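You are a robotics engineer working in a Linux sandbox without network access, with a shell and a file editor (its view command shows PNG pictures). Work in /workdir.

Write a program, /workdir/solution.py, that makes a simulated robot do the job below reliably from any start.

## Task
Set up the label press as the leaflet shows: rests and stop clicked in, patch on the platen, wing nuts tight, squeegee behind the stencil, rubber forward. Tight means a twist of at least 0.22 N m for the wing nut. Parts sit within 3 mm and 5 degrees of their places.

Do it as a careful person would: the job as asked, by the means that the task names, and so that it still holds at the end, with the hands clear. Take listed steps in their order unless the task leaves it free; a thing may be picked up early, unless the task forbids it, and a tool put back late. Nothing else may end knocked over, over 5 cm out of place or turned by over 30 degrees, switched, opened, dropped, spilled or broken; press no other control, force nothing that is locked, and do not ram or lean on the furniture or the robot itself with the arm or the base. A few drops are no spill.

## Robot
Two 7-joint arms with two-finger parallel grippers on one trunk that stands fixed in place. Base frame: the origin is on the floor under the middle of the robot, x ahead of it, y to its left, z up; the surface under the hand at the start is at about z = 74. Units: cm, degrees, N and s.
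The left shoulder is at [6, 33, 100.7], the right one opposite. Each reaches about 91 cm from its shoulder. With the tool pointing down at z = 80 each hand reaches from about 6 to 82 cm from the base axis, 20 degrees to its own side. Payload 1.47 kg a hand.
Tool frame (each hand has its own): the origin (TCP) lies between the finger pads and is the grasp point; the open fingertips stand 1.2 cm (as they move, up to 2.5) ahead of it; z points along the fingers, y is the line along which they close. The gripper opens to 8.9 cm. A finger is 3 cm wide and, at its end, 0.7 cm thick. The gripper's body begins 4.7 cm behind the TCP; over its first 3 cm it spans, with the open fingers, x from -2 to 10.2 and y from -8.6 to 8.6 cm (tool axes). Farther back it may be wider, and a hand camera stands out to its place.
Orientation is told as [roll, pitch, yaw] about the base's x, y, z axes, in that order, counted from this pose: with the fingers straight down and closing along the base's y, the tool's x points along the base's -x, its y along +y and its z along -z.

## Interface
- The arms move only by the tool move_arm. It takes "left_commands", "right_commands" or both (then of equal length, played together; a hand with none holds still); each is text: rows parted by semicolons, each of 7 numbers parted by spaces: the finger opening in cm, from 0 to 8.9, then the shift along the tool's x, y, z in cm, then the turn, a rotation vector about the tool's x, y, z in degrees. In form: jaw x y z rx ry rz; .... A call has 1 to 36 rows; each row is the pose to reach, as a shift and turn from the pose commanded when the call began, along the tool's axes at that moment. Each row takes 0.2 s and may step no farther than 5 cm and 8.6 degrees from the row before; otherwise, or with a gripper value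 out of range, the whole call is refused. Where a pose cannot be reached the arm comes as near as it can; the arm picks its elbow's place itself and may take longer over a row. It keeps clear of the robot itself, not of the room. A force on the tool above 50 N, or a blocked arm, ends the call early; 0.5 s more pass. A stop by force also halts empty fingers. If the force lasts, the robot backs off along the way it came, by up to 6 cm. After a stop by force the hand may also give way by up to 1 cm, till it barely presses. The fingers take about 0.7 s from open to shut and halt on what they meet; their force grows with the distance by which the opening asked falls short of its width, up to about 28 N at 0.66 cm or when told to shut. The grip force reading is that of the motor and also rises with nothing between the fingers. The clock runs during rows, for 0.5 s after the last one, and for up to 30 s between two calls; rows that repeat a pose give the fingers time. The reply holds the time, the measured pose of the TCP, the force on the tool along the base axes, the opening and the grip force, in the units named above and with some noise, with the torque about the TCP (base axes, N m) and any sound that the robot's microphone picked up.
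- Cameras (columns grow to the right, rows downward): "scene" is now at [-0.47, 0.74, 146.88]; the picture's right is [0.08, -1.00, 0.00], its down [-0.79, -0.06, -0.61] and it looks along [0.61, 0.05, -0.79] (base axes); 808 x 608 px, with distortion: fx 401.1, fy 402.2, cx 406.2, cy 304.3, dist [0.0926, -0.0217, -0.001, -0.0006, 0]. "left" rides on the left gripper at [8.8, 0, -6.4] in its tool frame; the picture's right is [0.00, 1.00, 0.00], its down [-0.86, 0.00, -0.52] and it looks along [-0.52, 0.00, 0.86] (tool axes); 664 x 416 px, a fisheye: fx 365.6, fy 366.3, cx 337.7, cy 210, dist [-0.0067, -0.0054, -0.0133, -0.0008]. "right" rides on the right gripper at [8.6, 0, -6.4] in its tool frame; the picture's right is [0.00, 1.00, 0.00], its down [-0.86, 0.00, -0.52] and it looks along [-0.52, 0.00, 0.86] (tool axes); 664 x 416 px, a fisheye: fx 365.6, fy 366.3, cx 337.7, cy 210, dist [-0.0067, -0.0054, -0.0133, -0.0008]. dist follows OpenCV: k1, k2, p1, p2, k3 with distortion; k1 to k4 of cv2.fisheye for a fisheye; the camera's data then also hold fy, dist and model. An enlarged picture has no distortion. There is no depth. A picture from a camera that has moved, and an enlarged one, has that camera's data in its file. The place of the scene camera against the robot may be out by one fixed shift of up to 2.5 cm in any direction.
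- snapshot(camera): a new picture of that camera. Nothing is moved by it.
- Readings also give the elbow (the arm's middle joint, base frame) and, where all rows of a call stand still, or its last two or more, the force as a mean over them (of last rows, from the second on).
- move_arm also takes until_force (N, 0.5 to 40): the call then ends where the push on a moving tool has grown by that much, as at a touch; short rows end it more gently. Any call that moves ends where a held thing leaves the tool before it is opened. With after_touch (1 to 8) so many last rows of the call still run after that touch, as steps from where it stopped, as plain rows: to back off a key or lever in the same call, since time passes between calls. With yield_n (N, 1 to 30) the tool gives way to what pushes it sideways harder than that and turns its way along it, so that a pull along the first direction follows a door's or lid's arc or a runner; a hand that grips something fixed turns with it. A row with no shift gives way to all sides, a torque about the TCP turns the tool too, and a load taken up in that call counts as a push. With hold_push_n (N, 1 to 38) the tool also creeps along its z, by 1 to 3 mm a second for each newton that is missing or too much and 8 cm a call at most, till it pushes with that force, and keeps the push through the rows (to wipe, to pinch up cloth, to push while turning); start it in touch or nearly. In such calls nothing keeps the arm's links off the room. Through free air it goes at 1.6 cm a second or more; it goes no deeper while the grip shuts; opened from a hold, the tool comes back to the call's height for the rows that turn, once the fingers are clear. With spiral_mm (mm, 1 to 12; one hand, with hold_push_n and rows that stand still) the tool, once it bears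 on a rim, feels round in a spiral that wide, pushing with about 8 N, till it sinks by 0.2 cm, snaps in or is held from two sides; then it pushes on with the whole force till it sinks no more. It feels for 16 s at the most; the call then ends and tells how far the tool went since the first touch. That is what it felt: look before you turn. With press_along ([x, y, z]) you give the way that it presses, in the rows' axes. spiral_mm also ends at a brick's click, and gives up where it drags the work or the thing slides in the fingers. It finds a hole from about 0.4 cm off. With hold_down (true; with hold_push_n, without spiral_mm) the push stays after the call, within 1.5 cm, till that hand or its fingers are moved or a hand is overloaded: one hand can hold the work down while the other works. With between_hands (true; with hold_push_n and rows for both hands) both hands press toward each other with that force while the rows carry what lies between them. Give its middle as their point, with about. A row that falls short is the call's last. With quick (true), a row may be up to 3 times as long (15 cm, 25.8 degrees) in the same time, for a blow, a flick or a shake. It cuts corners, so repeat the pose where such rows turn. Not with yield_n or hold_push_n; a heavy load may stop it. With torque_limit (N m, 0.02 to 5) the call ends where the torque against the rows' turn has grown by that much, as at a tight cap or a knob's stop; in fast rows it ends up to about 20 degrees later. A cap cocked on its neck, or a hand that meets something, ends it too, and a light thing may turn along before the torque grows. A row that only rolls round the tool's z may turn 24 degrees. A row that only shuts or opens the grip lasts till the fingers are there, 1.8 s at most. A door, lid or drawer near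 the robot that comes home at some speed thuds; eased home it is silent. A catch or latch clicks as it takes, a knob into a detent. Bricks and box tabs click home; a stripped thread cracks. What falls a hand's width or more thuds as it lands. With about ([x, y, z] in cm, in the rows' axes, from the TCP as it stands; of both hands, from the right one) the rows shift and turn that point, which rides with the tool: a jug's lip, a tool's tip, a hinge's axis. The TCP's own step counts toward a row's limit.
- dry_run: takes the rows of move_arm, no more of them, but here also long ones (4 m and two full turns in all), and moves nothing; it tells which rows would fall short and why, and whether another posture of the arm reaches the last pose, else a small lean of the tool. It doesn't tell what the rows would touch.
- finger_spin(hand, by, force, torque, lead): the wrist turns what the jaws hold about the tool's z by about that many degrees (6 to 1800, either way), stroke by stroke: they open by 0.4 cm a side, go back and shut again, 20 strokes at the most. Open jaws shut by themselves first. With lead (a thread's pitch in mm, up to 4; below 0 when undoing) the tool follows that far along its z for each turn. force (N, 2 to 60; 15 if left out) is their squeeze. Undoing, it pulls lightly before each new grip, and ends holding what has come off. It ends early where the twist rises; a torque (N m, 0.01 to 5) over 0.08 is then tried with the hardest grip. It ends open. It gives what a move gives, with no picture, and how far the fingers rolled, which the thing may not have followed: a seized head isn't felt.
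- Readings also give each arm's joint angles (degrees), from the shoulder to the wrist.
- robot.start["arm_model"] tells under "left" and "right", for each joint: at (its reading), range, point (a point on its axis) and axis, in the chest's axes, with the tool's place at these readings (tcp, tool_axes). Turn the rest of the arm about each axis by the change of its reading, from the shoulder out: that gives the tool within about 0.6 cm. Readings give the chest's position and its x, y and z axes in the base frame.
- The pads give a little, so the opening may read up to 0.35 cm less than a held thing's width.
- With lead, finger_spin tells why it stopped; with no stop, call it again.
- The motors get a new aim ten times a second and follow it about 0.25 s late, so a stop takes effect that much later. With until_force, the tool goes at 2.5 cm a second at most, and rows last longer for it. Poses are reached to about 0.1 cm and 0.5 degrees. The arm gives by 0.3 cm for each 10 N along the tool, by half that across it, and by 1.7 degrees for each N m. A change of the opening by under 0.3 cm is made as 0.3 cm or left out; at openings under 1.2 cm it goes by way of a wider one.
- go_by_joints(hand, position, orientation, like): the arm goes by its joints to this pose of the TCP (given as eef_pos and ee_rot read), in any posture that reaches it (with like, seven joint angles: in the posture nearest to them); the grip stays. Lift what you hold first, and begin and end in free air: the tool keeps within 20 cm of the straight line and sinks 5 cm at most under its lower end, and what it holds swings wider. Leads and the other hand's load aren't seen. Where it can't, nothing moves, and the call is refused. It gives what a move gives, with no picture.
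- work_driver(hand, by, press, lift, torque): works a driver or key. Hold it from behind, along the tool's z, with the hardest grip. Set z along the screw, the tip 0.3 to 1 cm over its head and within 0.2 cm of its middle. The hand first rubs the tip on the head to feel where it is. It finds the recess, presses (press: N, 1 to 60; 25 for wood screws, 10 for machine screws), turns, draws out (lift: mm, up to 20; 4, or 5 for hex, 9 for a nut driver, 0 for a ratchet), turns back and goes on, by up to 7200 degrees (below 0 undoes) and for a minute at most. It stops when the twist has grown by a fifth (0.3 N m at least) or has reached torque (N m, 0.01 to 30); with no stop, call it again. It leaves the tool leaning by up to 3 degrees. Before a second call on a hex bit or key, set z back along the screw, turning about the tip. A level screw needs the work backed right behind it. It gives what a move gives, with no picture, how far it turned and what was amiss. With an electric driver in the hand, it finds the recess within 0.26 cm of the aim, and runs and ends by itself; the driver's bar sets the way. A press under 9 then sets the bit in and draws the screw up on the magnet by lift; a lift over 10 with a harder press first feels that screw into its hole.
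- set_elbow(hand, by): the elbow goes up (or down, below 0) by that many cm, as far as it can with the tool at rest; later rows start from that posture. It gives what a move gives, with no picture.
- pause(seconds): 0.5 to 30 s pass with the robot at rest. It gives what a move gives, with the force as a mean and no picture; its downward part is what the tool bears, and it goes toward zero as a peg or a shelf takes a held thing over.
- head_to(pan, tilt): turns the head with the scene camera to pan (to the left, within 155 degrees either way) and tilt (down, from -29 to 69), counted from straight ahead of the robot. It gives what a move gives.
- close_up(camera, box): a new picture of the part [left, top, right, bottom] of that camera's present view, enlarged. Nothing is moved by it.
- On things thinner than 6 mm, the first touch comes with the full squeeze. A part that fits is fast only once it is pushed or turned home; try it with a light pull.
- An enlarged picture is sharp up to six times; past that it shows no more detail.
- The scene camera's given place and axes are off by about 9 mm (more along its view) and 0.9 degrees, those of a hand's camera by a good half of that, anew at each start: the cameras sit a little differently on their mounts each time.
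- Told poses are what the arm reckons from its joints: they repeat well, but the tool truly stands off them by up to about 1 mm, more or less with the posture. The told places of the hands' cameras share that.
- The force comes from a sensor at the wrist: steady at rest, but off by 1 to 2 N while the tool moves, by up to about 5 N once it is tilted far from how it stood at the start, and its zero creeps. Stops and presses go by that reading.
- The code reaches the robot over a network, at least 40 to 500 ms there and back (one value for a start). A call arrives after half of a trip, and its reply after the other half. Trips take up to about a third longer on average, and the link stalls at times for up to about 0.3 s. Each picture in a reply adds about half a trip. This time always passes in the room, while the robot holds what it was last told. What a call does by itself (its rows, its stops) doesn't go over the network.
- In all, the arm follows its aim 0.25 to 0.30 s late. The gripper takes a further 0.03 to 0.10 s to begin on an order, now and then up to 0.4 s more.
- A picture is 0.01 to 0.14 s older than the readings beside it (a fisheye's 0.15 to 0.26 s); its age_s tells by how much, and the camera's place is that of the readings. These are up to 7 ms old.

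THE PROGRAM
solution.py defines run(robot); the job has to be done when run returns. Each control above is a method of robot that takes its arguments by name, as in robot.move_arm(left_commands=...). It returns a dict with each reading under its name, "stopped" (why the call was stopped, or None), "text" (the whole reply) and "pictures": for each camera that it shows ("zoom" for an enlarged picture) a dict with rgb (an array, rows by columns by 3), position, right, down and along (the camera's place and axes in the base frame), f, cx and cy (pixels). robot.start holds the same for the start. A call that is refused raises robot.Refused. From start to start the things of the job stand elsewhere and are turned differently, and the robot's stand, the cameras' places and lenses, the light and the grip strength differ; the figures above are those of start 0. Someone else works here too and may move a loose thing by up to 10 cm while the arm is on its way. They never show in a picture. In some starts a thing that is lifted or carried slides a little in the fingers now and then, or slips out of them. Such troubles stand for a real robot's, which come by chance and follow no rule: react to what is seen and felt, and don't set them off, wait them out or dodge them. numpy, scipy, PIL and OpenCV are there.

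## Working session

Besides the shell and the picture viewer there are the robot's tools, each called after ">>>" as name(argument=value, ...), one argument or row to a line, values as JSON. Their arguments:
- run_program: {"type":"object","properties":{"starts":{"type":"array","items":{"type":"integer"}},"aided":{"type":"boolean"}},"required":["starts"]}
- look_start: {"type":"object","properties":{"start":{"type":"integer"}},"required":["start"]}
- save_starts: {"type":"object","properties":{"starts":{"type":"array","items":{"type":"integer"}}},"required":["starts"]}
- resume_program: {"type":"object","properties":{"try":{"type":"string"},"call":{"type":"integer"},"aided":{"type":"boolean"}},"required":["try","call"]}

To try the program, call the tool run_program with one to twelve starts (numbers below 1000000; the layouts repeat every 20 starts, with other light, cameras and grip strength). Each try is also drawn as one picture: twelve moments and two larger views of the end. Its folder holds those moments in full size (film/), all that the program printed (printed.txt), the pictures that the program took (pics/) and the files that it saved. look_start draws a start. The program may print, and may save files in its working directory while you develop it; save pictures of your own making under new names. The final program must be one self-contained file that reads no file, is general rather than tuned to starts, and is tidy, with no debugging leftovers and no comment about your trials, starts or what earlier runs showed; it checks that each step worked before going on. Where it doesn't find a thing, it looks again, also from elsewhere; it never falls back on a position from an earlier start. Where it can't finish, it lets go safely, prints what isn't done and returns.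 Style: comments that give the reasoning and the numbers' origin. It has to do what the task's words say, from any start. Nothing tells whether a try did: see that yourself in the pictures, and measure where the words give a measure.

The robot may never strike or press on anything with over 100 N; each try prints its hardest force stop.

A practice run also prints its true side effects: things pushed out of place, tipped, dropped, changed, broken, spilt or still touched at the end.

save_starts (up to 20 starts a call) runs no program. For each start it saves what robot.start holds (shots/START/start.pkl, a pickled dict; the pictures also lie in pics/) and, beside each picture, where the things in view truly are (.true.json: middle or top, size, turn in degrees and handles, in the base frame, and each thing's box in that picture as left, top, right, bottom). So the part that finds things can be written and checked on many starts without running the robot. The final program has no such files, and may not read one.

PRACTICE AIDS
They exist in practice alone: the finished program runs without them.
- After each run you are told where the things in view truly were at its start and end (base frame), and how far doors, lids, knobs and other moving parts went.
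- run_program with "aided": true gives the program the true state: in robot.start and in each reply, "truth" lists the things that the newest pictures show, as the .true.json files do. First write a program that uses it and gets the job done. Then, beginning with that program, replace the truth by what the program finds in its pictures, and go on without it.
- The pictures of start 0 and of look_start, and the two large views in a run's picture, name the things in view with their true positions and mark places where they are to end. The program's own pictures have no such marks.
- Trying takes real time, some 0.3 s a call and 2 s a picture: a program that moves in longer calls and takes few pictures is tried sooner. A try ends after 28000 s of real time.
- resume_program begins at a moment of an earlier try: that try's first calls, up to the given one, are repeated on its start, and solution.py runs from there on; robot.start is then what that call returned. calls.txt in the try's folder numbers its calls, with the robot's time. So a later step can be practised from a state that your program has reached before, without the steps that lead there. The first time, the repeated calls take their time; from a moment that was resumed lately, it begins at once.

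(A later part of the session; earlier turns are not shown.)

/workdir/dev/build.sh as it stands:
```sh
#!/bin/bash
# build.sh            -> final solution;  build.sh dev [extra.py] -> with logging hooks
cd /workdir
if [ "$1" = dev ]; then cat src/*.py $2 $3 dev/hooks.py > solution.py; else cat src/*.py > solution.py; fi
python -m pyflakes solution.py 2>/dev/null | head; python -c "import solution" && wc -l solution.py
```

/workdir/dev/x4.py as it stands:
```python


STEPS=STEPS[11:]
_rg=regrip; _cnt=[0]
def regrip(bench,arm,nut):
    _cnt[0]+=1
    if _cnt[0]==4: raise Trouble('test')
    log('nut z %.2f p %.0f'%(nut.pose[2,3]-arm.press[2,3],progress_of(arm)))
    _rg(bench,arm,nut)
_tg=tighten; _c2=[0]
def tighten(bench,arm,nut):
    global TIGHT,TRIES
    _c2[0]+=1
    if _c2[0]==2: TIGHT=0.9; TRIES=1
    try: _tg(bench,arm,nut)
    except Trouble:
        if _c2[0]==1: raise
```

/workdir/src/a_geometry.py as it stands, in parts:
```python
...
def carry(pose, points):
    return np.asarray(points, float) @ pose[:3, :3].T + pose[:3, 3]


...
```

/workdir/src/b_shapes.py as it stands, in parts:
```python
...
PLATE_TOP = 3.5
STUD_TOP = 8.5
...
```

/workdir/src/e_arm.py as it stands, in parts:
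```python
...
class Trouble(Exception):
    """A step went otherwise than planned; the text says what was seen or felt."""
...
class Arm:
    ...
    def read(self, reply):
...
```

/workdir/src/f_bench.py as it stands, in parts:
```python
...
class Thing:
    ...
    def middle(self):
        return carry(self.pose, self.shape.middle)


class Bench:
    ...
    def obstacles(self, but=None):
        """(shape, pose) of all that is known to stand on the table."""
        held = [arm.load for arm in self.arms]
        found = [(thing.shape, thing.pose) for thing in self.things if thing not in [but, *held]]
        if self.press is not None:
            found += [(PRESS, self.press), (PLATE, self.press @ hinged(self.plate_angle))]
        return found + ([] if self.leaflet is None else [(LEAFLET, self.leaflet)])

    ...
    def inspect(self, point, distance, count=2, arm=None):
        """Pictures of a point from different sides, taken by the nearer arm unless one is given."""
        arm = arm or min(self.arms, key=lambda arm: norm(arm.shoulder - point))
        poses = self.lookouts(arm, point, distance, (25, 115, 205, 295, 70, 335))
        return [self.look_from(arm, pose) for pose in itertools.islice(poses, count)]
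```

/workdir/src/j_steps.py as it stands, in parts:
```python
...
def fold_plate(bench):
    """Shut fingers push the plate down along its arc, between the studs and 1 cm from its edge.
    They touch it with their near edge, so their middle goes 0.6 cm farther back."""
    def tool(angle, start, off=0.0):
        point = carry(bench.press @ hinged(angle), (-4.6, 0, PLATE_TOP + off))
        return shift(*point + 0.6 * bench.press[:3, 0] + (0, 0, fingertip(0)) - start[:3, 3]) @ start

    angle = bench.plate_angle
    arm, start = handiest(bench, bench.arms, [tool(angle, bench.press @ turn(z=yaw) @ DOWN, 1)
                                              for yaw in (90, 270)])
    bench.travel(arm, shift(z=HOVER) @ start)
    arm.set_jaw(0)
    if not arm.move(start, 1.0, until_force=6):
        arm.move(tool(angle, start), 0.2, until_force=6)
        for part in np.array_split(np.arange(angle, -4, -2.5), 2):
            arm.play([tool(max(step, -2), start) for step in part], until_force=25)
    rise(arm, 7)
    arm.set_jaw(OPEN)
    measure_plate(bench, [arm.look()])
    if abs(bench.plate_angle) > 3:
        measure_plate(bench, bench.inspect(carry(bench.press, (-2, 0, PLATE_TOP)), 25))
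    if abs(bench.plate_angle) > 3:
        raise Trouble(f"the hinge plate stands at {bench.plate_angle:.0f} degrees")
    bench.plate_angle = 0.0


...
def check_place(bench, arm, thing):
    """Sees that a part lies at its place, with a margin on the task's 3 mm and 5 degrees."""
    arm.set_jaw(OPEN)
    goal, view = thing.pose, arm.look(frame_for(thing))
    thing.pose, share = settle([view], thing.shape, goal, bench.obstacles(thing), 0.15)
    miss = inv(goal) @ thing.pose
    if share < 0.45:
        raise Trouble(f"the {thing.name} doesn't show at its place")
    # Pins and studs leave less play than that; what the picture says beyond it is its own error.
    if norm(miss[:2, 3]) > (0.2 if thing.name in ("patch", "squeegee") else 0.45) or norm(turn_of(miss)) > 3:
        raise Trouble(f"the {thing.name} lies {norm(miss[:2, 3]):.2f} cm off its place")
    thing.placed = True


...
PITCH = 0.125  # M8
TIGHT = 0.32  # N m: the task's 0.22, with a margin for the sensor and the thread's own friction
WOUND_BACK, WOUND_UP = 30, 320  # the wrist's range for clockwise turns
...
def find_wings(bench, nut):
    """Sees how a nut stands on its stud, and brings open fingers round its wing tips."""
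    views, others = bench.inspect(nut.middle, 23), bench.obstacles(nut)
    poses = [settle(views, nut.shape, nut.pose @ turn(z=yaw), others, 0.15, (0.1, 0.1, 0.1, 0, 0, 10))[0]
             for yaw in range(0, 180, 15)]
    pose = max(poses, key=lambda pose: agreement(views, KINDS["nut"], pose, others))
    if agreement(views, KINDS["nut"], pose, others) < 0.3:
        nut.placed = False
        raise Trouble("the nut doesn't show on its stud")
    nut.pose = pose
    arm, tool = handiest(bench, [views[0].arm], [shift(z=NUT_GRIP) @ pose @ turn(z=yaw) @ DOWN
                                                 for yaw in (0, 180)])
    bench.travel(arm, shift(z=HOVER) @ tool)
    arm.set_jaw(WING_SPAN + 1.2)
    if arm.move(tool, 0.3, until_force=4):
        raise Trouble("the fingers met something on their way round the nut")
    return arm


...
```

```bash
cd /workdir; cat dev/lg.sh; dev/lg.sh 014_start18 | cut -c1-230 | head -110
```

```text
#!/bin/bash
sed -e 's/np.float64//g' -e "s/'//g" -e 's/"[a-z]* joints allow a turn about the tools z of": \[[^]]*\]//' -e 's/{}//' -e 's/  */ /g' -e 's/\[ /[/g' -e 's/ \]/]/g' -e 's/, / /g' -e 's/until_force/uf/' -e 's/hold_push_n/push/' -e 's/torque_limit/tl/' -e 's/q357 \[[^]]*\]//' -e 's/-0\.0 /0 /g' -e 's/\b0\.0\b/0/g' -e 's/stopped in row/row/' -e 's/(\(right\|left\) hand)://' -e 's/the force on the tool changed by as much.*as was asked[^{]*/touch/' -e 's/\.0000\?//' -e 's/ move / /' -e 's/\(\.[0-9][0-9][0-9]\)[0-9]*/\1/g' -e 's/  */ /g' -e 's/ *$//' /workdir/runs/$1/log.txt | awk '/^ lag/{printf "%s",$0; next} {printf "\n%s",$0} END{print ""}'

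 #549 921s r 16 jaw [8.900] [-17.17 -21.33 14.99] [-0.2 7.7 2.1] F [0.6 -0.7 0.1] M [0.08 0.1 0] gap 8.89
 #550 922s r 1 jaw [8.900] [-17.18 -21.29 14.98] [-0.2 7.7 2.0] F [0.7 -0.6 0.1] M [0.08 0.11 0] gap 8.89
 #552 picture r
 #553 927s r 15 jaw [8.900] [-15.66 -19.77 14.94] [0.3 7.8 -87.8] F [0.5 -0.6 0.2] M [0.08 0.09 0.02] gap 8.89
 #554 928s r 1 jaw [8.900] [-15.64 -19.77 14.95] [0.3 7.8 -87.7] F [0.5 -0.8 0] M [0.1 0.08 0.03] gap 8.89
 #556 picture r
 finds nut [(0.75 -15.6 -21.3 1.2 up) (0.4 -15.3 -21.2 0.9 side) (0.37 -16.0 -20.9 0.9 side) (0.32 -15.2 -21.4 0.9 side)] vs truth [-0.05 0.02 0.12] tilt 0
PICK nut right cost 0 width 4.16 [-15.63 -21.26 1.16]
 #557 936s r 19 jaw [8.900] [-15.63 -21.27 9.12] [-0.1 0.2 162.0] F [0.5 -0.6 0.4] M [0.09 0.08 0.01] gap 8.89
 #558 937s go_b r 1 jaw [] [-15.65 -21.25 9.13] [0 0.2 162.0] F [0.8 -0.7 0] M [0.09 0.13 0.01] gap 8.89
 #559 938s r 1 jaw [8.900] [-15.63 -21.24 9.16] [-0.1 0.2 162.0] F [0.6 -0.8 0] M [0.11 0.1 0.01] gap 8.89
 #561 picture r
 confirm nut [0.02 0.01 0. 0. 0. 0.01] vs truth [-0.07 0.01 0.12] tilt 0 score 0.81
 #562 941s r 2 jaw [5.600] [-15.63 -21.24 9.15] [0 0.2 162.0] F [0.6 -0.7 -0.1] M [0.09 0.09 0.01] gap 5.61
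 #563 943s r 4 jaw [5.600] [-15.65 -21.29 6.21] [0 0.2 162.0] F [0.4 -0.7 -0.1] M [0.1 0.07 0.01] gap 5.57
 #564 946s r 11 jaw [5.600] {uf: 4} [-15.63 -21.26 3.17] [-0.1 0.2 162.0] F [0.5 -0.7 -0.2] M [0.09 0.08 0.01] gap 5.57
 #565 947s r 2 jaw [3.360] [-15.64 -21.26 3.17] [-0.1 0.2 162.0] F [0.6 -0.5 0] M [0.08 0.1 0.01] gap 3.37
TROUBLE the fingers shut to 3.37 cm where the nut was
 #566 948s r 2 jaw [3.970] [-15.64 -21.26 3.17] [-0.1 0.2 162.0] F [0.5 -0.7 -0.1] M [0.11 0.08 0.01] gap 3.96
 #567 951s r 7 jaw [3.970] [-15.63 -21.31 9.22] [-0.1 0.3 162.0] F [0.3 -0.8 -0.4] M [0.1 0.06 0.01] gap 3.96
 #568 953s r 2 jaw [8.900] [-15.63 -21.31 9.19] [-0.1 0.2 162.0] F [0.5 -1.0 -0.4] M [0.14 0.09 0.01] gap 8.89
 #569 957s r 20 jaw [8.900] [-16.34 -21.36 12.54] [-4.7 0.8 -75.5] F [0.2 -0.6 0.3] M [0.08 0.05 0.01] gap 8.89
 #570 960s r 12 jaw [8.900] [-17.14 -21.36 14.94] [-0.1 8.1 2.2] F [0.6 -0.8 -0.3] M [0.11 0.08 -0.02] gap 8.89
 #571 962s go_b r 1 jaw [] [-17.14 -21.37 14.95] [0 7.9 2.0] F [0.5 -0.7 -0.1] M [0.1 0.09 0] gap 8.89
 #572 963s r 1 jaw [8.900] [-17.15 -21.28 14.96] [0 7.9 2.0] F [0.6 -0.7 -0.1] M [0.1 0.1 -0.01] gap 8.89
 #574 picture r
 #575 968s r 15 jaw [8.900] [-15.74 -19.71 14.94] [-0.2 7.7 -88.1] F [0.4 -0.5 -0.1] M [0.07 0.07 0.02] gap 8.89
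 #576 969s r 1 jaw [8.900] [-15.73 -19.7 14.96] [-0.2 7.8 -88.0] F [0.3 -0.6 -0.2] M [0.09 0.06 0.02] gap 8.89
 #578 picture r
 finds nut [(0.73 -21.8 -18.9 1.2 up) (0.34 -22.3 -19.0 0.9 side)] vs truth [-0.04 -0.05 0.12] tilt 0
PICK nut right cost 0 width 4.16 [-21.83 -18.93 1.16]
 #579 976s r 19 jaw [8.900] [-21.89 -18.95 9.14] [0.2 -0.1 160.4] F [0.3 -0.7 -0.2] M [0.09 0.05 0.01] gap 8.89
 #580 978s go_b r 1 jaw [] [-21.89 -18.95 9.11] [0.1 -0.1 160.5] F [0.8 -0.4 0] M [0.05 0.12 0.01] gap 8.89
 #581 979s r 1 jaw [8.900] [-21.82 -18.96 9.21] [0.1 -0.1 160.5] F [0.5 -0.4 0] M [0.04 0.08 0.01] gap 8.89
 #583 picture r
 confirm nut [0.01 -0. 0. 0. 0. 0.49] vs truth [-0.05 -0.04 0.12] tilt 0 score 0.82
 #584 982s r 2 jaw [5.600] [-21.82 -18.95 9.21] [0.1 -0.1 160.5] F [0.5 -0.7 -0.2] M [0.09 0.08 0.01] gap 5.57
 #585 984s r 4 jaw [5.600] [-21.89 -18.92 6.19] [0.2 -0.1 160.5] F [0.3 -0.8 0] M [0.11 0.06 0.01] gap 5.57
 #586 986s r 11 jaw [5.600] {uf: 4} [-21.83 -18.91 3.21] [0.2 -0.2 161.0] F [0.3 -0.6 0] M [0.08 0.06 0.01] gap 5.57
 #587 988s r 2 jaw [3.360] [-21.82 -18.91 3.24] [0.2 -0.1 161.0] F [0.5 -0.7 0.2] M [0.09 0.08 0.01] gap 4.16
 #589 picture r
 #590 991s r 6 jaw [3.360] [-21.85 -18.92 4.7] [0.2 -0.1 161.0] F [0.4 -0.6 -0.3] M [0.07 0.08 0] gap 4.16
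 #591 993s r 5 jaw [3.360] [-21.87 -18.92 9.26] [0.2 -0.1 161.0] F [0.3 -0.8 -0.4] M [0.11 0.06 0.01] gap 4.16
 inhand (0.77 -0.09 0.05 0.08)
 #592 998s r 20 jaw [3.360] [-11.49 -11.11 17.13] [-0.3 0.3 -83.7] F [0.1 -0.6 -0.3] M [0.06 0.03 0.01] gap 4.16
 #593 1002s r 14 jaw [3.360] [-3.9 -5.48 15.21] [0 -0.2 5.9] F [0.1 -0.3 -0.7] M [0.04 0.04 0.01] gap 4.16
 #594 1003s r 1 jaw [3.360] [-3.93 -5.45 13.78] [0 -0.1 5.9] F [0.1 -0.5 -0.3] M [0.07 0.03 0.01] gap 4.16
 #596 picture r
 watch nut fits [0.77 0.77 0.77 0.4 0.4] first (0.1 -0.08 0.1) vs truth [0.05 0.02 0.04] tilt 0
 press [0.05 -0.01 0. 0. 0. -0.08] abs [54.54 4.96 74.06]
 #597 1006s r 2 jaw [3.360] [-3.87 -5.51 12.32] [0 -0.1 5.9] F [0.4 -0.6 -0.5] M [0.08 0.07 0.01] gap 4.16
 #598 1006s r 1 jaw [3.360] [-4. -5.52 12.18] [0 0 5.9] F [0.4 -0.8 -0.5] M [0.11 0.07 0.01] gap 4.16
 #599 1009s r 11 jaw [3.360] {uf: 4} [-3.87 -5.47 11.06] [0 -0.1 5.9] F [1.2 -0.4 0.7] M [0.08 0.05 0.01] gap 4.16 STOP row 10 touch
 lower left 0.03
 #600 1012s r 13 jaw [3.360] {push: 4 tl: 0.15} [-3.94 -5.49 11.02] [0.1 -0.1 -138.9] F [0.3 -1.9 3.7] M [0.07 0.06 0.04] gap 4.16
 #601 1016s r 13 jaw [3.360] {push: 4 tl: 0.15} [-3.92 -5.45 10.95] [0 -0.3 76.0] F [3.1 0.9 2.5] M [0.06 0.12 0.05] gap 4.16
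 #602 1018s r 10 jaw [3.360] {uf: 7} [-3.91 -5.44 10.95] [0 -0.2 75.9] F [1.7 -0.1 0] M [0.07 0.07 -0.01] gap 4.16 STOP row 7 touch
nut z 7.72 p 320
 #603 1020s r 2 jaw [5.360] [-3.96 -5.45 10.84] [-0.1 0.3 76.0] F [0.2 -0.5 -0.5] M [0.07 0.05 0.02] gap 5.37
 #604 1022s r 8 jaw [5.360] [-3.93 -5.45 10.88] [-0.2 -0.5 -103.8] F [0.7 -0.5 -0.5] M [0.06 0.1 0.01] gap 5.37
 #605 1023s r 2 jaw [3.360] [-3.92 -5.52 10.95] [-0.2 -0.5 -103.9] F [0.6 -0.7 -0.1] M [0.08 0.04 0.01] gap 4.16
 #606 1028s r 13 jaw [3.360] {tl: 0.08} [-3.89 -5.41 10.86] [0 0 76.2] F [2.8 2.4 -0.4] M [0.17 0.05 0.05] gap 4.16
nut z 7.66 p 320
 #607 1030s r 2 jaw [5.360] [-4. -5.52 10.85] [-0.2 0.4 76.5] F [0.1 -0.6 -0.6] M [0.1 0.04 0.01] gap 5.37
 #608 1033s r 8 jaw [5.360] [-3.99 -5.49 10.8] [0.2 -0.2 -103.6] F [0.3 -0.4 -0.3] M [0.05 0.05 0.01] gap 5.37
 #609 1034s r 2 jaw [3.360] [-3.91 -5.47 10.92] [0 -0.2 -103.7] F [0.4 -1.0 1.8] M [0.04 -0.08 0.01] gap 4.16
 #610 1038s r 13 jaw [3.360] {tl: 0.08} [-3.9 -5.45 10.85] [0.1 0.3 75.8] F [2.9 0.3 -0.2] M [0.13 0.07 0.01] gap 4.16
nut z 7.59 p 320
 #611 1040s r 2 jaw [5.360] [-3.94 -5.46 10.83] [0.1 0.3 76.2] F [0.2 -0.5 -0.4] M [0.06 0.04 0.01] gap 5.37
 #612 1042s r 8 jaw [5.360] [-4.03 -5.43 10.81] [-0.1 -0.6 -103.8] F [0.3 -0.5 -0.3] M [0.07 0.06 0] gap 5.37
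 #613 1043s r 2 jaw [3.360] [-3.9 -5.46 10.8] [0 -0.5 -104.0] F [3.0 0.1 -0.4] M [0.05 0.05 0.02] gap 4.16
 #614 1047s r 12 jaw [3.360] {tl: 0.08} [-3.9 -5.45 10.74] [0.1 0.2 76.0] F [3.6 1.1 -0.5] M [0.07 0.09 0.05] gap 4.16
TROUBLE test
 #615 1048s r 2 jaw [4.760] [-4.01 -5.45 10.82] [0.1 0.2 76.0] F [0.2 -0.6 -0.5] M [0.08 0.04 0.01] gap 4.75
 #616 1050s r 7 jaw [4.760] [-3.91 -5.49 16.83] [0 0.2 76.0] F [0.2 -0.4 -0.4] M [0.05 0.05 0.01] gap 4.75
TROUBLE the nut doesnt show on its stud
 finds nut []
 #617 1052s r 2 jaw [8.900] [-3.91 -5.49 16.81] [0.1 0.2 76.0] F [0.1 -0.5 -0.1] M [0.06 0.03 0.01] gap 8.89
 #618 1057s r 20 jaw [8.900] [-8.74 -7.01 22.33] [-4.4 -4.8 -163.5] F [0.2 -0.5 -0.3] M [0.08 0.04 0.01] gap 8.89
 #619 1062s r 20 jaw [8.900] [-13.52 -10.14 30.54] [-0.4 2.2 -36.4] F [0.3 -0.6 -0.5] M [0.07 0.06 0] gap 8.89
 #620 1063s r 4 jaw [8.900] [-14.53 -10.99 32.12] [-0.2 -0.1 -11.5] F [0.1 -0.2 -0.5] M [0.03 0.04 0.01] gap 8.89
 #621 1065s go_b r 1 jaw [] [-14.53 -10.99 32.07] [-0.2 -0.1 -11.5] F [0.2 -0.1 -0.2] M [0.02 0.05 0.01] gap 8.89
 #622 1066s r 1 jaw [8.900] [-14.53 -10.99 32.12] [-0.2 -0.1 -11.6] F [0.4 -0.2 -0.3] M [0.02 0.07 0.01] gap 8.89
 #624 picture r
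 #625 1070s r 9 jaw [8.900] [-14.53 -36.94 32.08] [0.4 -0.1 -13.2] F [0.3 -0.4 -0.7] M [0.06 0.06 0] gap 8.89
 #626 1071s go_b r 1 jaw [] [-14.56 -36.96 32.11] [0.3 0 -13.3] F [0.5 -0.5 -0.4] M [0.05 0.08 0.01] gap 8.89
 #627 1072s r 1 jaw [8.900] [-14.46 -36.95 32.] [0.3 -0.1 -13.3] F [0.1 -0.6 -0.4] M [0.07 0.03 0.02] gap 8.89
 #629 picture r
 #630 1076s r 6 jaw [8.900] [3.55 -32.94 32.1] [0 -0.1 -9.4] F [0 -0.5 -0.6] M [0.07 0.02 0.01] gap 8.89
 #631 1078s r 1 jaw [8.900] [3.54 -32.94 32.09] [0 -0.1 -9.4] F [0.1 -0.4 -0.5] M [0.06 0.03 0.01] gap 8.89
 #633 picture r
 #634 1082s r 11 jaw [8.900] [-26.45 -46.92 25.96] [0.3 0 -47.0] F [0.1 -0.5 -0.2] M [0.08 0.03 0.02] gap 8.89
 #635 1083s r 1 jaw [8.900] [-26.42 -46.91 25.92] [0.2 0 -46.9] F [0.3 -0.6 -0.4] M [0.09 0.05 0.02] gap 8.89
 #636 1087s l 14 jaw [8.900] [-14.55 1.01 32.01] [0.2 0.1 11.7] F [1.0 0.7 -1.2] M [-0.1 0.16 0.01] gap 8.89
 #637 1088s go_b l 1 jaw [] [-14.56 1.01 32.06] [0.2 0.1 11.7] F [0.9 0.4 -1.7] M [-0.05 0.15 0.01] gap 8.89
 #638 1089s l 1 jaw [8.900] [-14.46 1. 31.93] [0.2 0.1 11.7] F [1.1 0.4 -1.0] M [-0.05 0.17 0.01] gap 8.89
 #640 picture l
 #641 1094s l 9 jaw [8.900] [-14.52 27. 31.95] [-0.1 0 13.3] F [1.0 0.2 -1.4] M [-0.02 0.16 0.01] gap 8.89
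 #642 1096s go_b l 1 jaw [] [-14.51 26.96 31.96] [-0.1 0.1 13.3] F [1.1 0.3 -1.3] M [-0.04 0.17 0.01] gap 8.89
 #643 1096s l 1 jaw [8.900] [-14.49 26.97 31.98] [-0.1 0 13.3] F [1.1 0.4 -1.4] M [-0.05 0.17 0.01] gap 8.89
 #645 picture l
 #646 1101s l 6 jaw [8.900] [3.44 23.11 32.15] [0.2 0 9.5] F [1.1 0.5 -1.0] M [-0.06 0.17 0.01] gap 8.89
 #647 1102s l 1 jaw [8.900] [3.43 23.13 31.99] [0.2 0 9.5] F [1.2 0.6 -1.0] M [-0.08 0.19 0.01] gap 8.89
 #649 picture l
 finds nut [(0.54 -3.9 -5.6 8.2 up) (0.41 -3.6 -5.0 8.0 side) (0.4 -3.7 -4.9 8.0 side) (0.39 -26.0 -57.4 1.2 up)] vs truth [0.02 -0.12 -0.39] tilt 0
 #650 1110s l 11 jaw [8.900] [-26.51 37.09 26.] [-0.2 -0.1 47.3] F [1.0 0.3 -1.0] M [-0.04 0.16 0] gap 8.89
 #651 1111s l 1 jaw [8.900] [-26.54 37.05 26.] [-0.1 0 47.2] F [1.2 0.3 -1.3] M [-0.03 0.19 0] gap 8.89
 #652 1115s r 16 jaw [8.900] [3.5 -12.86 32.12] [-0.1 -0.3 -44.5] F [0.2 -0.8 0.2] M [0.1 0.04 0] gap 8.89
 #653 1117s go_b r 1 jaw [] [3.46 -12.87 32.15] [0 -0.2 -44.4] F [0.3 -0.6 -0.3] M [0.08 0.06 0.01] gap 8.89
```

```bash
cd /workdir; python - <<'E'
p='src/j_steps.py'; s=open(p).read()
s=s.replace('''    views, others = bench.inspect(nut.middle, 23), bench.obstacles(nut)
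''','''    views, others = bench.inspect((*nut.middle[:2], bench.level + STUD_TOP + 1), 22), bench.obstacles(nut)
''')
s=s.replace('''        nut.placed = False
        raise Trouble("the nut doesn't show on its stud")''','''        raise Trouble("the nut doesn't show on its stud")''')
s=s.replace("bench.inspect(carry(bench.press, (-2, 0, PLATE_TOP)), 25)","bench.inspect(carry(bench.press, (-7, 0, 4)), 25)")
open(p,'w').write(s)
E
dev/build.sh dev dev/x4.py dev/state.py
```

```text
1822 solution.py
```

>>> resume_program(
  try="011_start18",
  call=548,
  aided=true,
)

```text
start 18: the program ran to its end; ended at 1526 s after 296 calls; force stops 0; side effects: none; picture: runs/015_start18/film.png
truly, at the start (base frame, cm): white platen middle [33.1, 35.7, 75.1], turned -100.0 degrees; black patch middle [45.1, -35.3, 75.8], turned -71.0 degrees; orange spacer middle [62.4, -15.0, 74.4], turned 163.0 degrees; orange spacer middle [65.9, -32.5, 74.4], turned 121.0 degrees; violet label screen middle [53.6, 39.6, 74.9], turned 117.0 degrees; clamp bar middle [26.5, 15.8, 74.5], turned 74.0 degrees; label squeegee middle [33.1, -28.2, 74.8], turned 149.0 degrees; red screen rest middle [51.6, -14.5, 76.6], turned -71.0 degrees; red screen rest middle [53.2, -19.3, 76.6], turned -71.0 degrees; yellow side stop middle [54.8, -24.0, 77.4], turned -71.0 degrees; wing nut middle [38.9, -16.3, 75.1], turned -108.0 degrees; wing nut middle [46.0, -26.0, 75.1], turned -103.0 degrees; blue hinge plate middle [54.1, 5.0, 79.3], turned to 70.0 degrees (shut 0.0, open 70.0); patch rest middle [45.1, -35.3, 74.8], turned -71.0 degrees; stop holder middle [53.2, -19.3, 75.0], turned -71.0 degrees
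truly, at the end (base frame, cm): white platen middle [39.5, 4.9, 76.9], turned 90.0 degrees; violet label screen middle [42.7, 5.0, 79.2], turned -90.0 degrees; clamp bar middle [50.6, 5.0, 80.6], turned 90.0 degrees; label squeegee middle [45.3, 5.0, 79.3], turned 90.0 degrees; red screen rest middle [33.8, 12.0, 76.4], turned -35.0 degrees; red screen rest middle [33.8, -2.0, 76.4], turned -9.0 degrees; yellow side stop middle [45.0, -6.0, 77.2], turned -32.0 degrees; wing nut middle [50.6, -0.5, 82.2], turned 81.0 degrees; wing nut middle [50.6, 10.5, 82.2], turned 56.0 degrees; patch rest middle [45.1, -35.3, 74.8], turned -71.0 degrees; stop holder middle [53.2, -19.3, 75.0], turned -72.0 degrees
truly, parts that move: blue hinge plate turns from 0 (shut) to 70 (open) degrees: 70 at the start, -0 to 70 on the way, -0 at the end
tighten a wing nut on the right stud: the fingers shut to 3.37 cm where the nut was
tighten a wing nut on the right stud: test
The press is set up.
```

```bash
cd /workdir; dev/lg.sh 015_start18 | cut -c1-170 | awk '/TROUBLE test/{f=1} f' | grep -v "jaw \[5.360\]" | grep -v "r 2 jaw \[3.360\]" | head -75
```

```text
TROUBLE test
 #615 1049s r 2 jaw [4.760] [-3.98 -5.53 10.82] [-0.1 -0.1 76.2] F [0.2 -0.5 -0.5] M [0.06 0.05 0.01] gap 4.75
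 #616 1051s r 7 jaw [4.760] [-3.97 -5.58 16.79] [-0.1 -0.1 76.2] F [0.4 -0.7 -0.6] M [0.09 0.07 0.01] gap 4.75
 #617 1053s r 2 jaw [8.900] [-3.98 -5.56 16.8] [-0.1 -0.1 75.9] F [0.3 -0.5 -0.1] M [0.07 0.06 0.01] gap 8.89
 #618 1058s r 20 jaw [8.900] [-4.89 -5.25 17.75] [-0.4 -5.0 -161.7] F [-0.2 -0.9 -0.3] M [0.11 -0.01 0] gap 8.89
 #619 1062s r 20 jaw [8.900] [-5.06 -5.41 20.71] [-5.3 5.4 -33.8] F [0.2 -0.4 -0.2] M [0.06 0.05 0] gap 8.89
 #620 1064s r 7 jaw [8.900] [-5.02 -5.74 22.24] [0 8.2 11.2] F [0.5 -0.4 -0.4] M [0.06 0.09 0] gap 8.89
 #621 1065s r 1 jaw [8.900] [-4.9 -5.67 22.24] [-0.1 8.2 11.0] F [0.4 -0.2 -0.1] M [0.03 0.07 0.01] gap 8.89
 #623 picture r
 #624 1070s r 15 jaw [8.900] [-4.14 -4.5 22.18] [0 7.9 -79.2] F [0.1 -0.4 -0.3] M [0.07 0.03 0.01] gap 8.89
 #625 1071s r 1 jaw [8.900] [-4.15 -4.5 22.17] [0 7.9 -79.0] F [0.1 -0.5 -0.4] M [0.08 0.03 0.01] gap 8.89
 #627 picture r
 #628 1076s r 6 jaw [8.900] [-3.92 -5.59 16.66] [0 0 -103.9] F [-0.2 -0.4 -0.3] M [0.05 -0.01 0.01] gap 8.89
 #629 1077s r 1 jaw [8.900] [-3.94 -5.6 16.65] [0 0 -103.9] F [0.1 -0.4 -0.4] M [0.05 0.03 0.01] gap 8.89
nut z 7.45 p 140
 #635 1092s r 13 jaw [3.360] {tl: 0.08} [-3.9 -5.4 10.56] [-0.2 -0.2 76.2] F [2.4 4.7 -0.3] M [0.16 0.05 0.05] gap 4.16
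nut z 7.39 p 320
 #639 1102s r 12 jaw [3.360] {tl: 0.08} [-3.91 -5.35 10.56] [-0.2 -0.2 75.6] F [3.1 3.7 -0.3] M [0.25 0.12 0.06] gap 4.16
nut z 7.32 p 321
 #643 1112s r 12 jaw [3.360] {tl: 0.08} [-3.85 -5.34 10.5] [-0.1 -0.3 75.8] F [2.7 3.8 0] M [0.18 0.08 0.06] gap 4.16
nut z 7.26 p 320
 #647 1127s r 30 jaw [3.360] {tl: 0.08} [-3.9 -5.36 10.39] [-0.1 0 76.2] F [4.1 4.4 -0.1] M [0.21 0.12 0.05] gap 4.16
nut z 7.20 p 320
 #651 1143s r 30 jaw [3.360] {tl: 0.08} [-3.9 -5.41 10.35] [-0.1 -0.1 76.3] F [2.9 5.1 -0.3] M [0.19 -0.13 0.04] gap 4.16
nut z 7.14 p 320
 #655 1160s r 31 jaw [3.360] {tl: 0.08} [-3.9 -5.37 10.29] [-0.2 -0.1 76.1] F [1.4 4.0 0.1] M [0.1 0.09 0.05] gap 4.16
nut z 7.07 p 320
 #659 1177s r 31 jaw [3.360] {tl: 0.08} [-3.9 -5.38 10.28] [-0.1 0 75.9] F [2.8 4.1 0] M [0.18 -0.13 0.03] gap 4.16
nut z 7.01 p 320
 #663 1188s r 30 jaw [3.360] {tl: 0.08} [-4.02 -5.52 10.24] [-0.1 -0.2 -166.9] F [-1.6 0.2 0.2] M [0.13 0.01 -0.05] gap 4.16 STOP row 11 the torque grew by the amount ask
 #667 1193s r 2 jaw [0] [-3.89 -5.5 11.19] [-0.1 0 -76.5] F [2.5 0.9 -0.1] M [0.03 -0.05 0.06] gap 0.44
 #668 1194s r 3 jaw [0] [-3.89 -5.5 11.19] [-0.1 0 -78.5] F [0.4 -0.9 0.1] M [0.15 -0.01 -0.02] gap 0.44
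 #669 1196s r 3 jaw [0] [-3.89 -5.5 11.18] [-0.1 0 -80.5] F [-0.4 -0.8 0.5] M [-0.06 -0.03 -0.02] gap 0.44
 #670 1197s r 3 jaw [0] [-3.9 -5.51 11.18] [-0.1 0 -82.6] F [-0.5 0.3 0.1] M [-0.19 -0.04 0.07] gap 0.44
 #671 1198s r 3 jaw [0] [-3.9 -5.51 11.18] [-0.1 0 -84.5] F [-0.6 -0.8 0.5] M [-0.04 -0.01 0] gap 0.44
 #672 1200s r 3 jaw [0] [-3.9 -5.51 11.18] [-0.1 0 -86.4] F [-0.6 -0.5 0.4] M [-0.23 -0.03 0.06] gap 0.44
 #673 1201s r 3 jaw [0] [-3.9 -5.51 11.18] [-0.1 0 -88.3] F [-0.3 -1.3 0] M [0.23 -0.01 0.07] gap 0.44
 #674 1202s r 3 jaw [0] [-3.9 -5.51 11.18] [-0.1 0 -90.5] F [-0.1 -1.1 -0.2] M [0.38 -0.04 0.15] gap 0.44
 #675 1203s r 3 jaw [0] [-3.9 -5.51 11.18] [-0.1 0 -92.3] F [-0.4 -0.6 0.4] M [-0.26 0 0.15] gap 0.44
 #676 1205s r 3 jaw [0] [-3.9 -5.51 11.18] [-0.1 0 -94.0] F [-0.8 -1.1 1.0] M [-0.13 0 0.13] gap 0.44
 #677 1206s r 3 jaw [0] [-3.9 -5.51 11.18] [-0.1 0 -96.3] F [-1.0 -0.8 1.0] M [-0.22 0 0.19] gap 0.44
 #678 1207s r 3 jaw [0] [-3.91 -5.51 11.18] [-0.1 0 -97.9] F [0.4 0.2 0.1] M [0.06 0 0.35] gap 0.44
 #679 1209s r 3 jaw [0] [-3.91 -5.51 11.18] [-0.1 0 -99.9] F [0.2 0.3 0] M [0.26 -0.1 0.39] gap 0.48
 #682 1214s r 2 jaw [8.900] [-3.91 -5.49 17.17] [0 0 -100.7] F [-0.1 -0.2 -0.2] M [0.04 -0.01 0.01] gap 8.89
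 #683 1218s r 15 jaw [8.900] [-9.87 -30.63 14.94] [0.3 8.0 -14.8] F [-0.2 -0.3 0] M [0.05 -0.01 0] gap 8.89
 #684 1219s r 1 jaw [8.900] [-9.87 -30.64 14.96] [0.2 8.1 -14.9] F [0 -0.3 -0.1] M [0.06 0.02 0] gap 8.89
 #686 picture r
 #687 1224s r 15 jaw [8.900] [-8.03 -29.54 15.] [0.1 8.0 -104.8] F [-0.1 -0.3 0] M [0.05 -0.02 0.01] gap 8.89
 #688 1225s r 1 jaw [8.900] [-8.01 -29.57 14.97] [0 8.0 -104.7] F [-0.2 -0.5 0] M [0.08 -0.03 0.01] gap 8.89
 #690 picture r
 finds nut [(0.76 -8.6 -31.0 1.2 up) (0.41 -8.2 -31.0 0.9 side) (0.37 -9.1 -31.2 0.9 side)] vs truth [-0.09 -0.02 0.12] tilt 0
PICK nut right cost 0 width 4.16 [-8.57 -31. 1.16]
 #691 1231s r 15 jaw [8.900] [-8.4 -31.01 9.21] [0.1 -0.2 167.5] F [-0.2 -0.2 -0.1] M [0.04 -0.04 0.01] gap 8.89
 #692 1232s r 1 jaw [8.900] [-8.41 -31.03 9.21] [0.1 -0.2 167.6] F [-0.3 -0.3 0] M [0.06 -0.04 0.01] gap 8.89
 #694 picture r
 confirm nut [-0.01 0. 0. 0. 0. -0.13] vs truth [-0.08 -0.03 0.12] tilt 0 score 0.82
 #695 1235s r 2 jaw [5.600] [-8.41 -31.03 9.21] [0.1 -0.2 167.6] F [-0.2 -0.1 0.1] M [0.02 -0.03 0.01] gap 5.61
 #696 1236s r 4 jaw [5.600] [-8.41 -31.03 6.2] [0 0.1 167.1] F [-0.1 -0.4 0.1] M [0.07 -0.02 0.01] gap 5.61
 #697 1238s r 1 jaw [5.600] [-8.4 -31.02 6.23] [0 0.2 167.1] F [0.4 -0.4 0.5] M [0.05 0.03 0] gap 5.61
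 #698 1238s r 1 jaw [5.600] [-8.54 -31.03 6.1] [0.2 -0.3 167.1] F [-0.4 -0.4 0.1] M [0.07 -0.05 0.01] gap 5.61
 #699 1239s r 1 jaw [5.600] [-8.47 -31.03 6.19] [0 0 166.7] F [0.2 -0.6 0.4] M [0.1 -0.02 0] gap 5.61
 #700 1242s r 10 jaw [5.600] {uf: 4} [-8.56 -31. 3.23] [0 0 166.7] F [-0.1 -0.2 0.2] M [0.03 0 0.01] gap 5.61
 #703 picture r
 #704 1248s r 6 jaw [3.360] [-8.61 -30.99 4.7] [0 0 166.8] F [-0.3 -0.5 -0.5] M [0.07 -0.04 0] gap 4.16
 #705 1249s r 5 jaw [3.360] [-8.55 -31.03 9.23] [0 0 166.8] F [-0.1 -0.3 -0.4] M [0.05 -0.01 0] gap 4.16
 inhand (0.76 -0.09 0.07 0.11)
 #706 1254s r 20 jaw [3.360] [-1.6 -11.78 16.84] [0.4 -0.4 -76.4] F [-0.3 -0.6 -0.4] M [0.1 -0.05 0.01] gap 4.16
 #707 1258s r 14 jaw [3.360] [-4.06 5.46 15.23] [0 0 14.5] F [-0.3 -0.4 -0.1] M [0.07 -0.03 0.01] gap 4.16
 #708 1260s go_b r 1 jaw [] [-4.06 5.49 15.26] [-0.2 -0.1 14.2] F [-0.2 -0.2 -0.3] M [0.02 -0.05 0.01] gap 4.16
 #709 1260s r 1 jaw [3.360] [-4.06 5.46 13.8] [0.4 0.3 14.8] F [-0.6 -0.4 -0.4] M [0.07 -0.08 0.01] gap 4.16
 #711 picture r
 watch nut fits [0.76 0.75 0.75 0.4 0.35] first (0.09 -0.08 0.03) vs truth [0.02 0.07 0.07] tilt 1
 press [0.02 0.02 0. 0. 0. -0.09] abs [54.51 4.99 74.06]
 #713 1265s r 11 jaw [3.360] {uf: 4} [-4.02 5.52 11.83] [0.4 0.3 14.8] F [-0.4 -0.5 0.7] M [0.09 -0.06 0.01] gap 4.16 STOP row 6 touch
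 lower left 0.81
```

```bash
cd /workdir; dev/lg.sh 015_start18 | grep "jaw \[0\]" | sed -e 's/ r [23] jaw \[0\]//' | cut -c1-150 | tail -50; dev/lg.sh 015_start18 | grep -v "^ #" | tail -12 | cut -c1-250
```

```text
 #667 1193s [-3.89 -5.5 11.19] [-0.1 0 -76.5] F [2.5 0.9 -0.1] M [0.03 -0.05 0.06] gap 0.44
 #668 1194s [-3.89 -5.5 11.19] [-0.1 0 -78.5] F [0.4 -0.9 0.1] M [0.15 -0.01 -0.02] gap 0.44
 #669 1196s [-3.89 -5.5 11.18] [-0.1 0 -80.5] F [-0.4 -0.8 0.5] M [-0.06 -0.03 -0.02] gap 0.44
 #670 1197s [-3.9 -5.51 11.18] [-0.1 0 -82.6] F [-0.5 0.3 0.1] M [-0.19 -0.04 0.07] gap 0.44
 #671 1198s [-3.9 -5.51 11.18] [-0.1 0 -84.5] F [-0.6 -0.8 0.5] M [-0.04 -0.01 0] gap 0.44
 #672 1200s [-3.9 -5.51 11.18] [-0.1 0 -86.4] F [-0.6 -0.5 0.4] M [-0.23 -0.03 0.06] gap 0.44
 #673 1201s [-3.9 -5.51 11.18] [-0.1 0 -88.3] F [-0.3 -1.3 0] M [0.23 -0.01 0.07] gap 0.44
 #674 1202s [-3.9 -5.51 11.18] [-0.1 0 -90.5] F [-0.1 -1.1 -0.2] M [0.38 -0.04 0.15] gap 0.44
 #675 1203s [-3.9 -5.51 11.18] [-0.1 0 -92.3] F [-0.4 -0.6 0.4] M [-0.26 0 0.15] gap 0.44
 #676 1205s [-3.9 -5.51 11.18] [-0.1 0 -94.0] F [-0.8 -1.1 1.0] M [-0.13 0 0.13] gap 0.44
 #677 1206s [-3.9 -5.51 11.18] [-0.1 0 -96.3] F [-1.0 -0.8 1.0] M [-0.22 0 0.19] gap 0.44
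 #678 1207s [-3.91 -5.51 11.18] [-0.1 0 -97.9] F [0.4 0.2 0.1] M [0.06 0 0.35] gap 0.44
 #679 1209s [-3.91 -5.51 11.18] [-0.1 0 -99.9] F [0.2 0.3 0] M [0.26 -0.1 0.39] gap 0.48
 #766 1403s [-3.92 5.52 11.19] [-0.2 -0.1 -75.2] F [-1.0 -1.7 2.2] M [0.32 0.07 -0.01] gap 0.44
 #767 1405s [-3.92 5.51 11.18] [-0.2 -0.1 -77.3] F [-0.4 -1.2 0.6] M [0.33 0.02 0.02] gap 0.44
 #768 1406s [-3.92 5.51 11.18] [-0.2 0 -79.0] F [-0.3 0 -0.1] M [-0.12 -0.08 0.11] gap 0.44
 #769 1408s [-3.92 5.51 11.18] [-0.2 0 -80.8] F [-0.9 -1.0 0.9] M [-0.13 -0.05 0.03] gap 0.44
 #770 1409s [-3.92 5.51 11.18] [-0.2 0 -83.0] F [-0.2 -1.1 -0.1] M [0.41 0.01 0.16] gap 0.44
 #771 1410s [-3.92 5.51 11.18] [-0.2 -0.1 -84.7] F [-0.8 -1.4 1.0] M [-0.13 -0.05 0.1] gap 0.44
 #772 1412s [-3.92 5.51 11.18] [-0.2 -0.1 -86.7] F [0.7 -0.3 -0.1] M [0 -0.04 0.28] gap 0.44
 #773 1413s [-3.92 5.52 11.18] [-0.2 -0.1 -88.6] F [-0.2 -1.6 -0.3] M [0.43 -0.01 0.25] gap 0.44
 #774 1414s [-3.92 5.52 11.18] [-0.1 -0.1 -90.7] F [-0.6 -0.8 0.5] M [-0.23 -0.04 0.26] gap 0.44
 #775 1416s [-3.92 5.52 11.18] [-0.1 -0.1 -92.7] F [-0.4 -0.6 0.5] M [-0.2 0.02 0.29] gap 0.48
 #776 1417s [-3.92 5.52 11.18] [-0.1 -0.1 -94.6] F [0 -0.3 0] M [-0.2 0 0.33] gap 0.48
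 #777 1418s [-3.92 5.52 11.18] [-0.1 -0.1 -96.6] F [0.7 0.4 -0.4] M [0.09 -0.07 0.47] gap 0.48
 #778 1419s [-3.92 5.52 11.18] [-0.1 -0.2 -98.5] F [1.2 0 -0.4] M [0.1 -0.03 0.5] gap 0.48
 #779 1421s [-3.92 5.52 11.18] [-0.1 -0.2 -100.3] F [0.7 0 -0.2] M [-0.21 -0.02 0.51] gap 0.48
 #780 1422s [-3.92 5.52 11.18] [0 -0.2 -102.2] F [0.9 0.1 -0.1] M [0.03 -0.05 0.58] gap 0.48
 #781 1423s [-3.92 5.52 11.18] [0 -0.2 -104.1] F [0.8 0.3 -0.3] M [0.06 -0.07 0.61] gap 0.48
 #782 1425s [-3.92 5.52 11.18] [0 -0.2 -106.3] F [-1.0 -2.3 0.8] M [0.25 -0.02 0.58] gap 0.48
 #783 1426s [-3.93 5.52 11.18] [0 -0.2 -108.1] F [-0.7 -1.8 1.0] M [-0.04 0 0.68] gap 0.53
 #784 1427s [-3.93 5.53 11.18] [0.1 -0.2 -110.0] F [0.8 -0.6 -0.2] M [0.31 -0.07 0.73] gap 0.55
 #785 1429s [-3.93 5.53 11.19] [0.1 -0.2 -111.9] F [1.1 0.2 0] M [0.16 -0.08 0.74] gap 0.59
 #786 1430s [-3.93 5.53 11.19] [0.2 -0.2 -113.7] F [-0.4 -1.4 1.0] M [-0.11 0.03 0.74] gap 0.64
 #787 1431s [-3.93 5.54 11.19] [0.2 -0.2 -115.8] F [0.4 -0.5 0] M [-0.14 0.03 0.79] gap 0.68
 #788 1433s [-3.92 5.53 11.19] [0.1 -0.1 -117.8] F [-0.8 -2.3 1.1] M [0.15 0 0.8] gap 0.73
 #789 1434s [-3.92 5.54 11.19] [0.1 -0.1 -119.7] F [-0.9 -2.2 0.8] M [0.18 -0.03 0.8] gap 0.73
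 #790 1435s [-3.92 5.54 11.2] [0.2 -0.1 -121.6] F [0.2 -1.0 0.6] M [-0.19 0.1 0.83] gap 0.79
 #791 1437s [-3.92 5.55 11.2] [0.2 -0.1 -123.8] F [-0.6 -2.2 2.1] M [0.36 -0.08 0.84] gap 0.84
 #792 1438s [-3.92 5.56 11.19] [0.3 -0.1 -125.6] F [1.1 0 1.6] M [0.11 -0.05 0.83] gap 0.92
 #793 1439s [-3.91 5.56 11.19] [0.3 -0.1 -127.9] F [0.3 -0.5 0.9] M [-0.17 0.08 0.84] gap 0.99
 #794 1441s [-3.91 5.56 11.19] [0.3 -0.1 -129.5] F [0.6 -0.8 0.5] M [-0.16 0.12 0.85] gap 0.99
 #795 1442s [-3.91 5.57 11.19] [0.3 -0.1 -131.8] F [0.9 -1.1 0.1] M [0.39 -0.1 0.86] gap 1.08
 #796 1443s [-3.91 5.56 11.19] [0.2 0.1 -133.7] F [1.8 2.5 -0.1] M [-0.09 0.09 0.86] gap 1.17
 #797 1445s [-3.91 5.55 11.19] [0.2 0.1 -135.6] F [-0.5 -0.4 2.5] M [-0.16 0.12 0.87] gap 1.21
 #798 1446s [-3.92 5.54 11.19] [0.2 0.1 -137.9] F [0 -0.4 0.8] M [-0.18 0.11 0.88] gap 1.28
 #799 1447s [-3.92 5.55 11.19] [0.2 0.1 -139.7] F [0.6 -0.5 0.1] M [-0.19 0.15 0.9] gap 1.32
 #800 1448s [-3.92 5.55 11.19] [0.3 0.2 -141.6] F [0.9 -0.8 0] M [-0.17 0.16 0.92] gap 1.41
nut z 7.17 p 320
nut z 7.11 p 320
TROUBLE the nuts twist came to only 0.91 N m
 finds squeegee [(0.81 -21.5 -33.3 0.8 up)] vs truth [-0.08 -0.1 0.07] tilt 0
PICK squeegee right cost 0 width 4.2 [-21.46 -33.28 0.81]
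 confirm squeegee [0.01 -0.07 0. 0. 0. 0.19] vs truth [-0.02 -0.12 0.07] tilt 0 score 0.58
 inhand (0.76 -0.16 0.07 0.27)
 watch squeegee fits [0.79 0.79 0.79 0.79 0.59] first (-0.04 0.03 -0.06) vs truth [-0.03 0.02 0.01] tilt 0
 press [0.02 -0.05 0. 0. 0. -0.1] abs [54.51 4.93 74.06]
 lower left 0.07
CHECK squeegee share 0.77 miss [-0.09 0.02 -0.17] fit vs truth [-0.08 -0.03 0.01] tilt 0 goal vs truth [0.01 -0.05 0.01] tilt 0
cpu 10
```

```bash
cd /workdir; python - <<'E'
p='src/j_steps.py'; s=open(p).read()
s=s.replace("TIGHT = 0.32  # N m: the task's 0.22, with a margin for the sensor and the thread's own friction","TIGHT = 0.38  # N m: the task's 0.22, plus the 0.15 by which a reading may chatter")
s=s.replace('(0.2 if thing.name in ("patch", "squeegee") else 0.45)','(0.25 if thing.name in ("patch", "squeegee") else 0.45)')
open(p,'w').write(s)
E
dev/build.sh dev
```

```text
1803 solution.py
```

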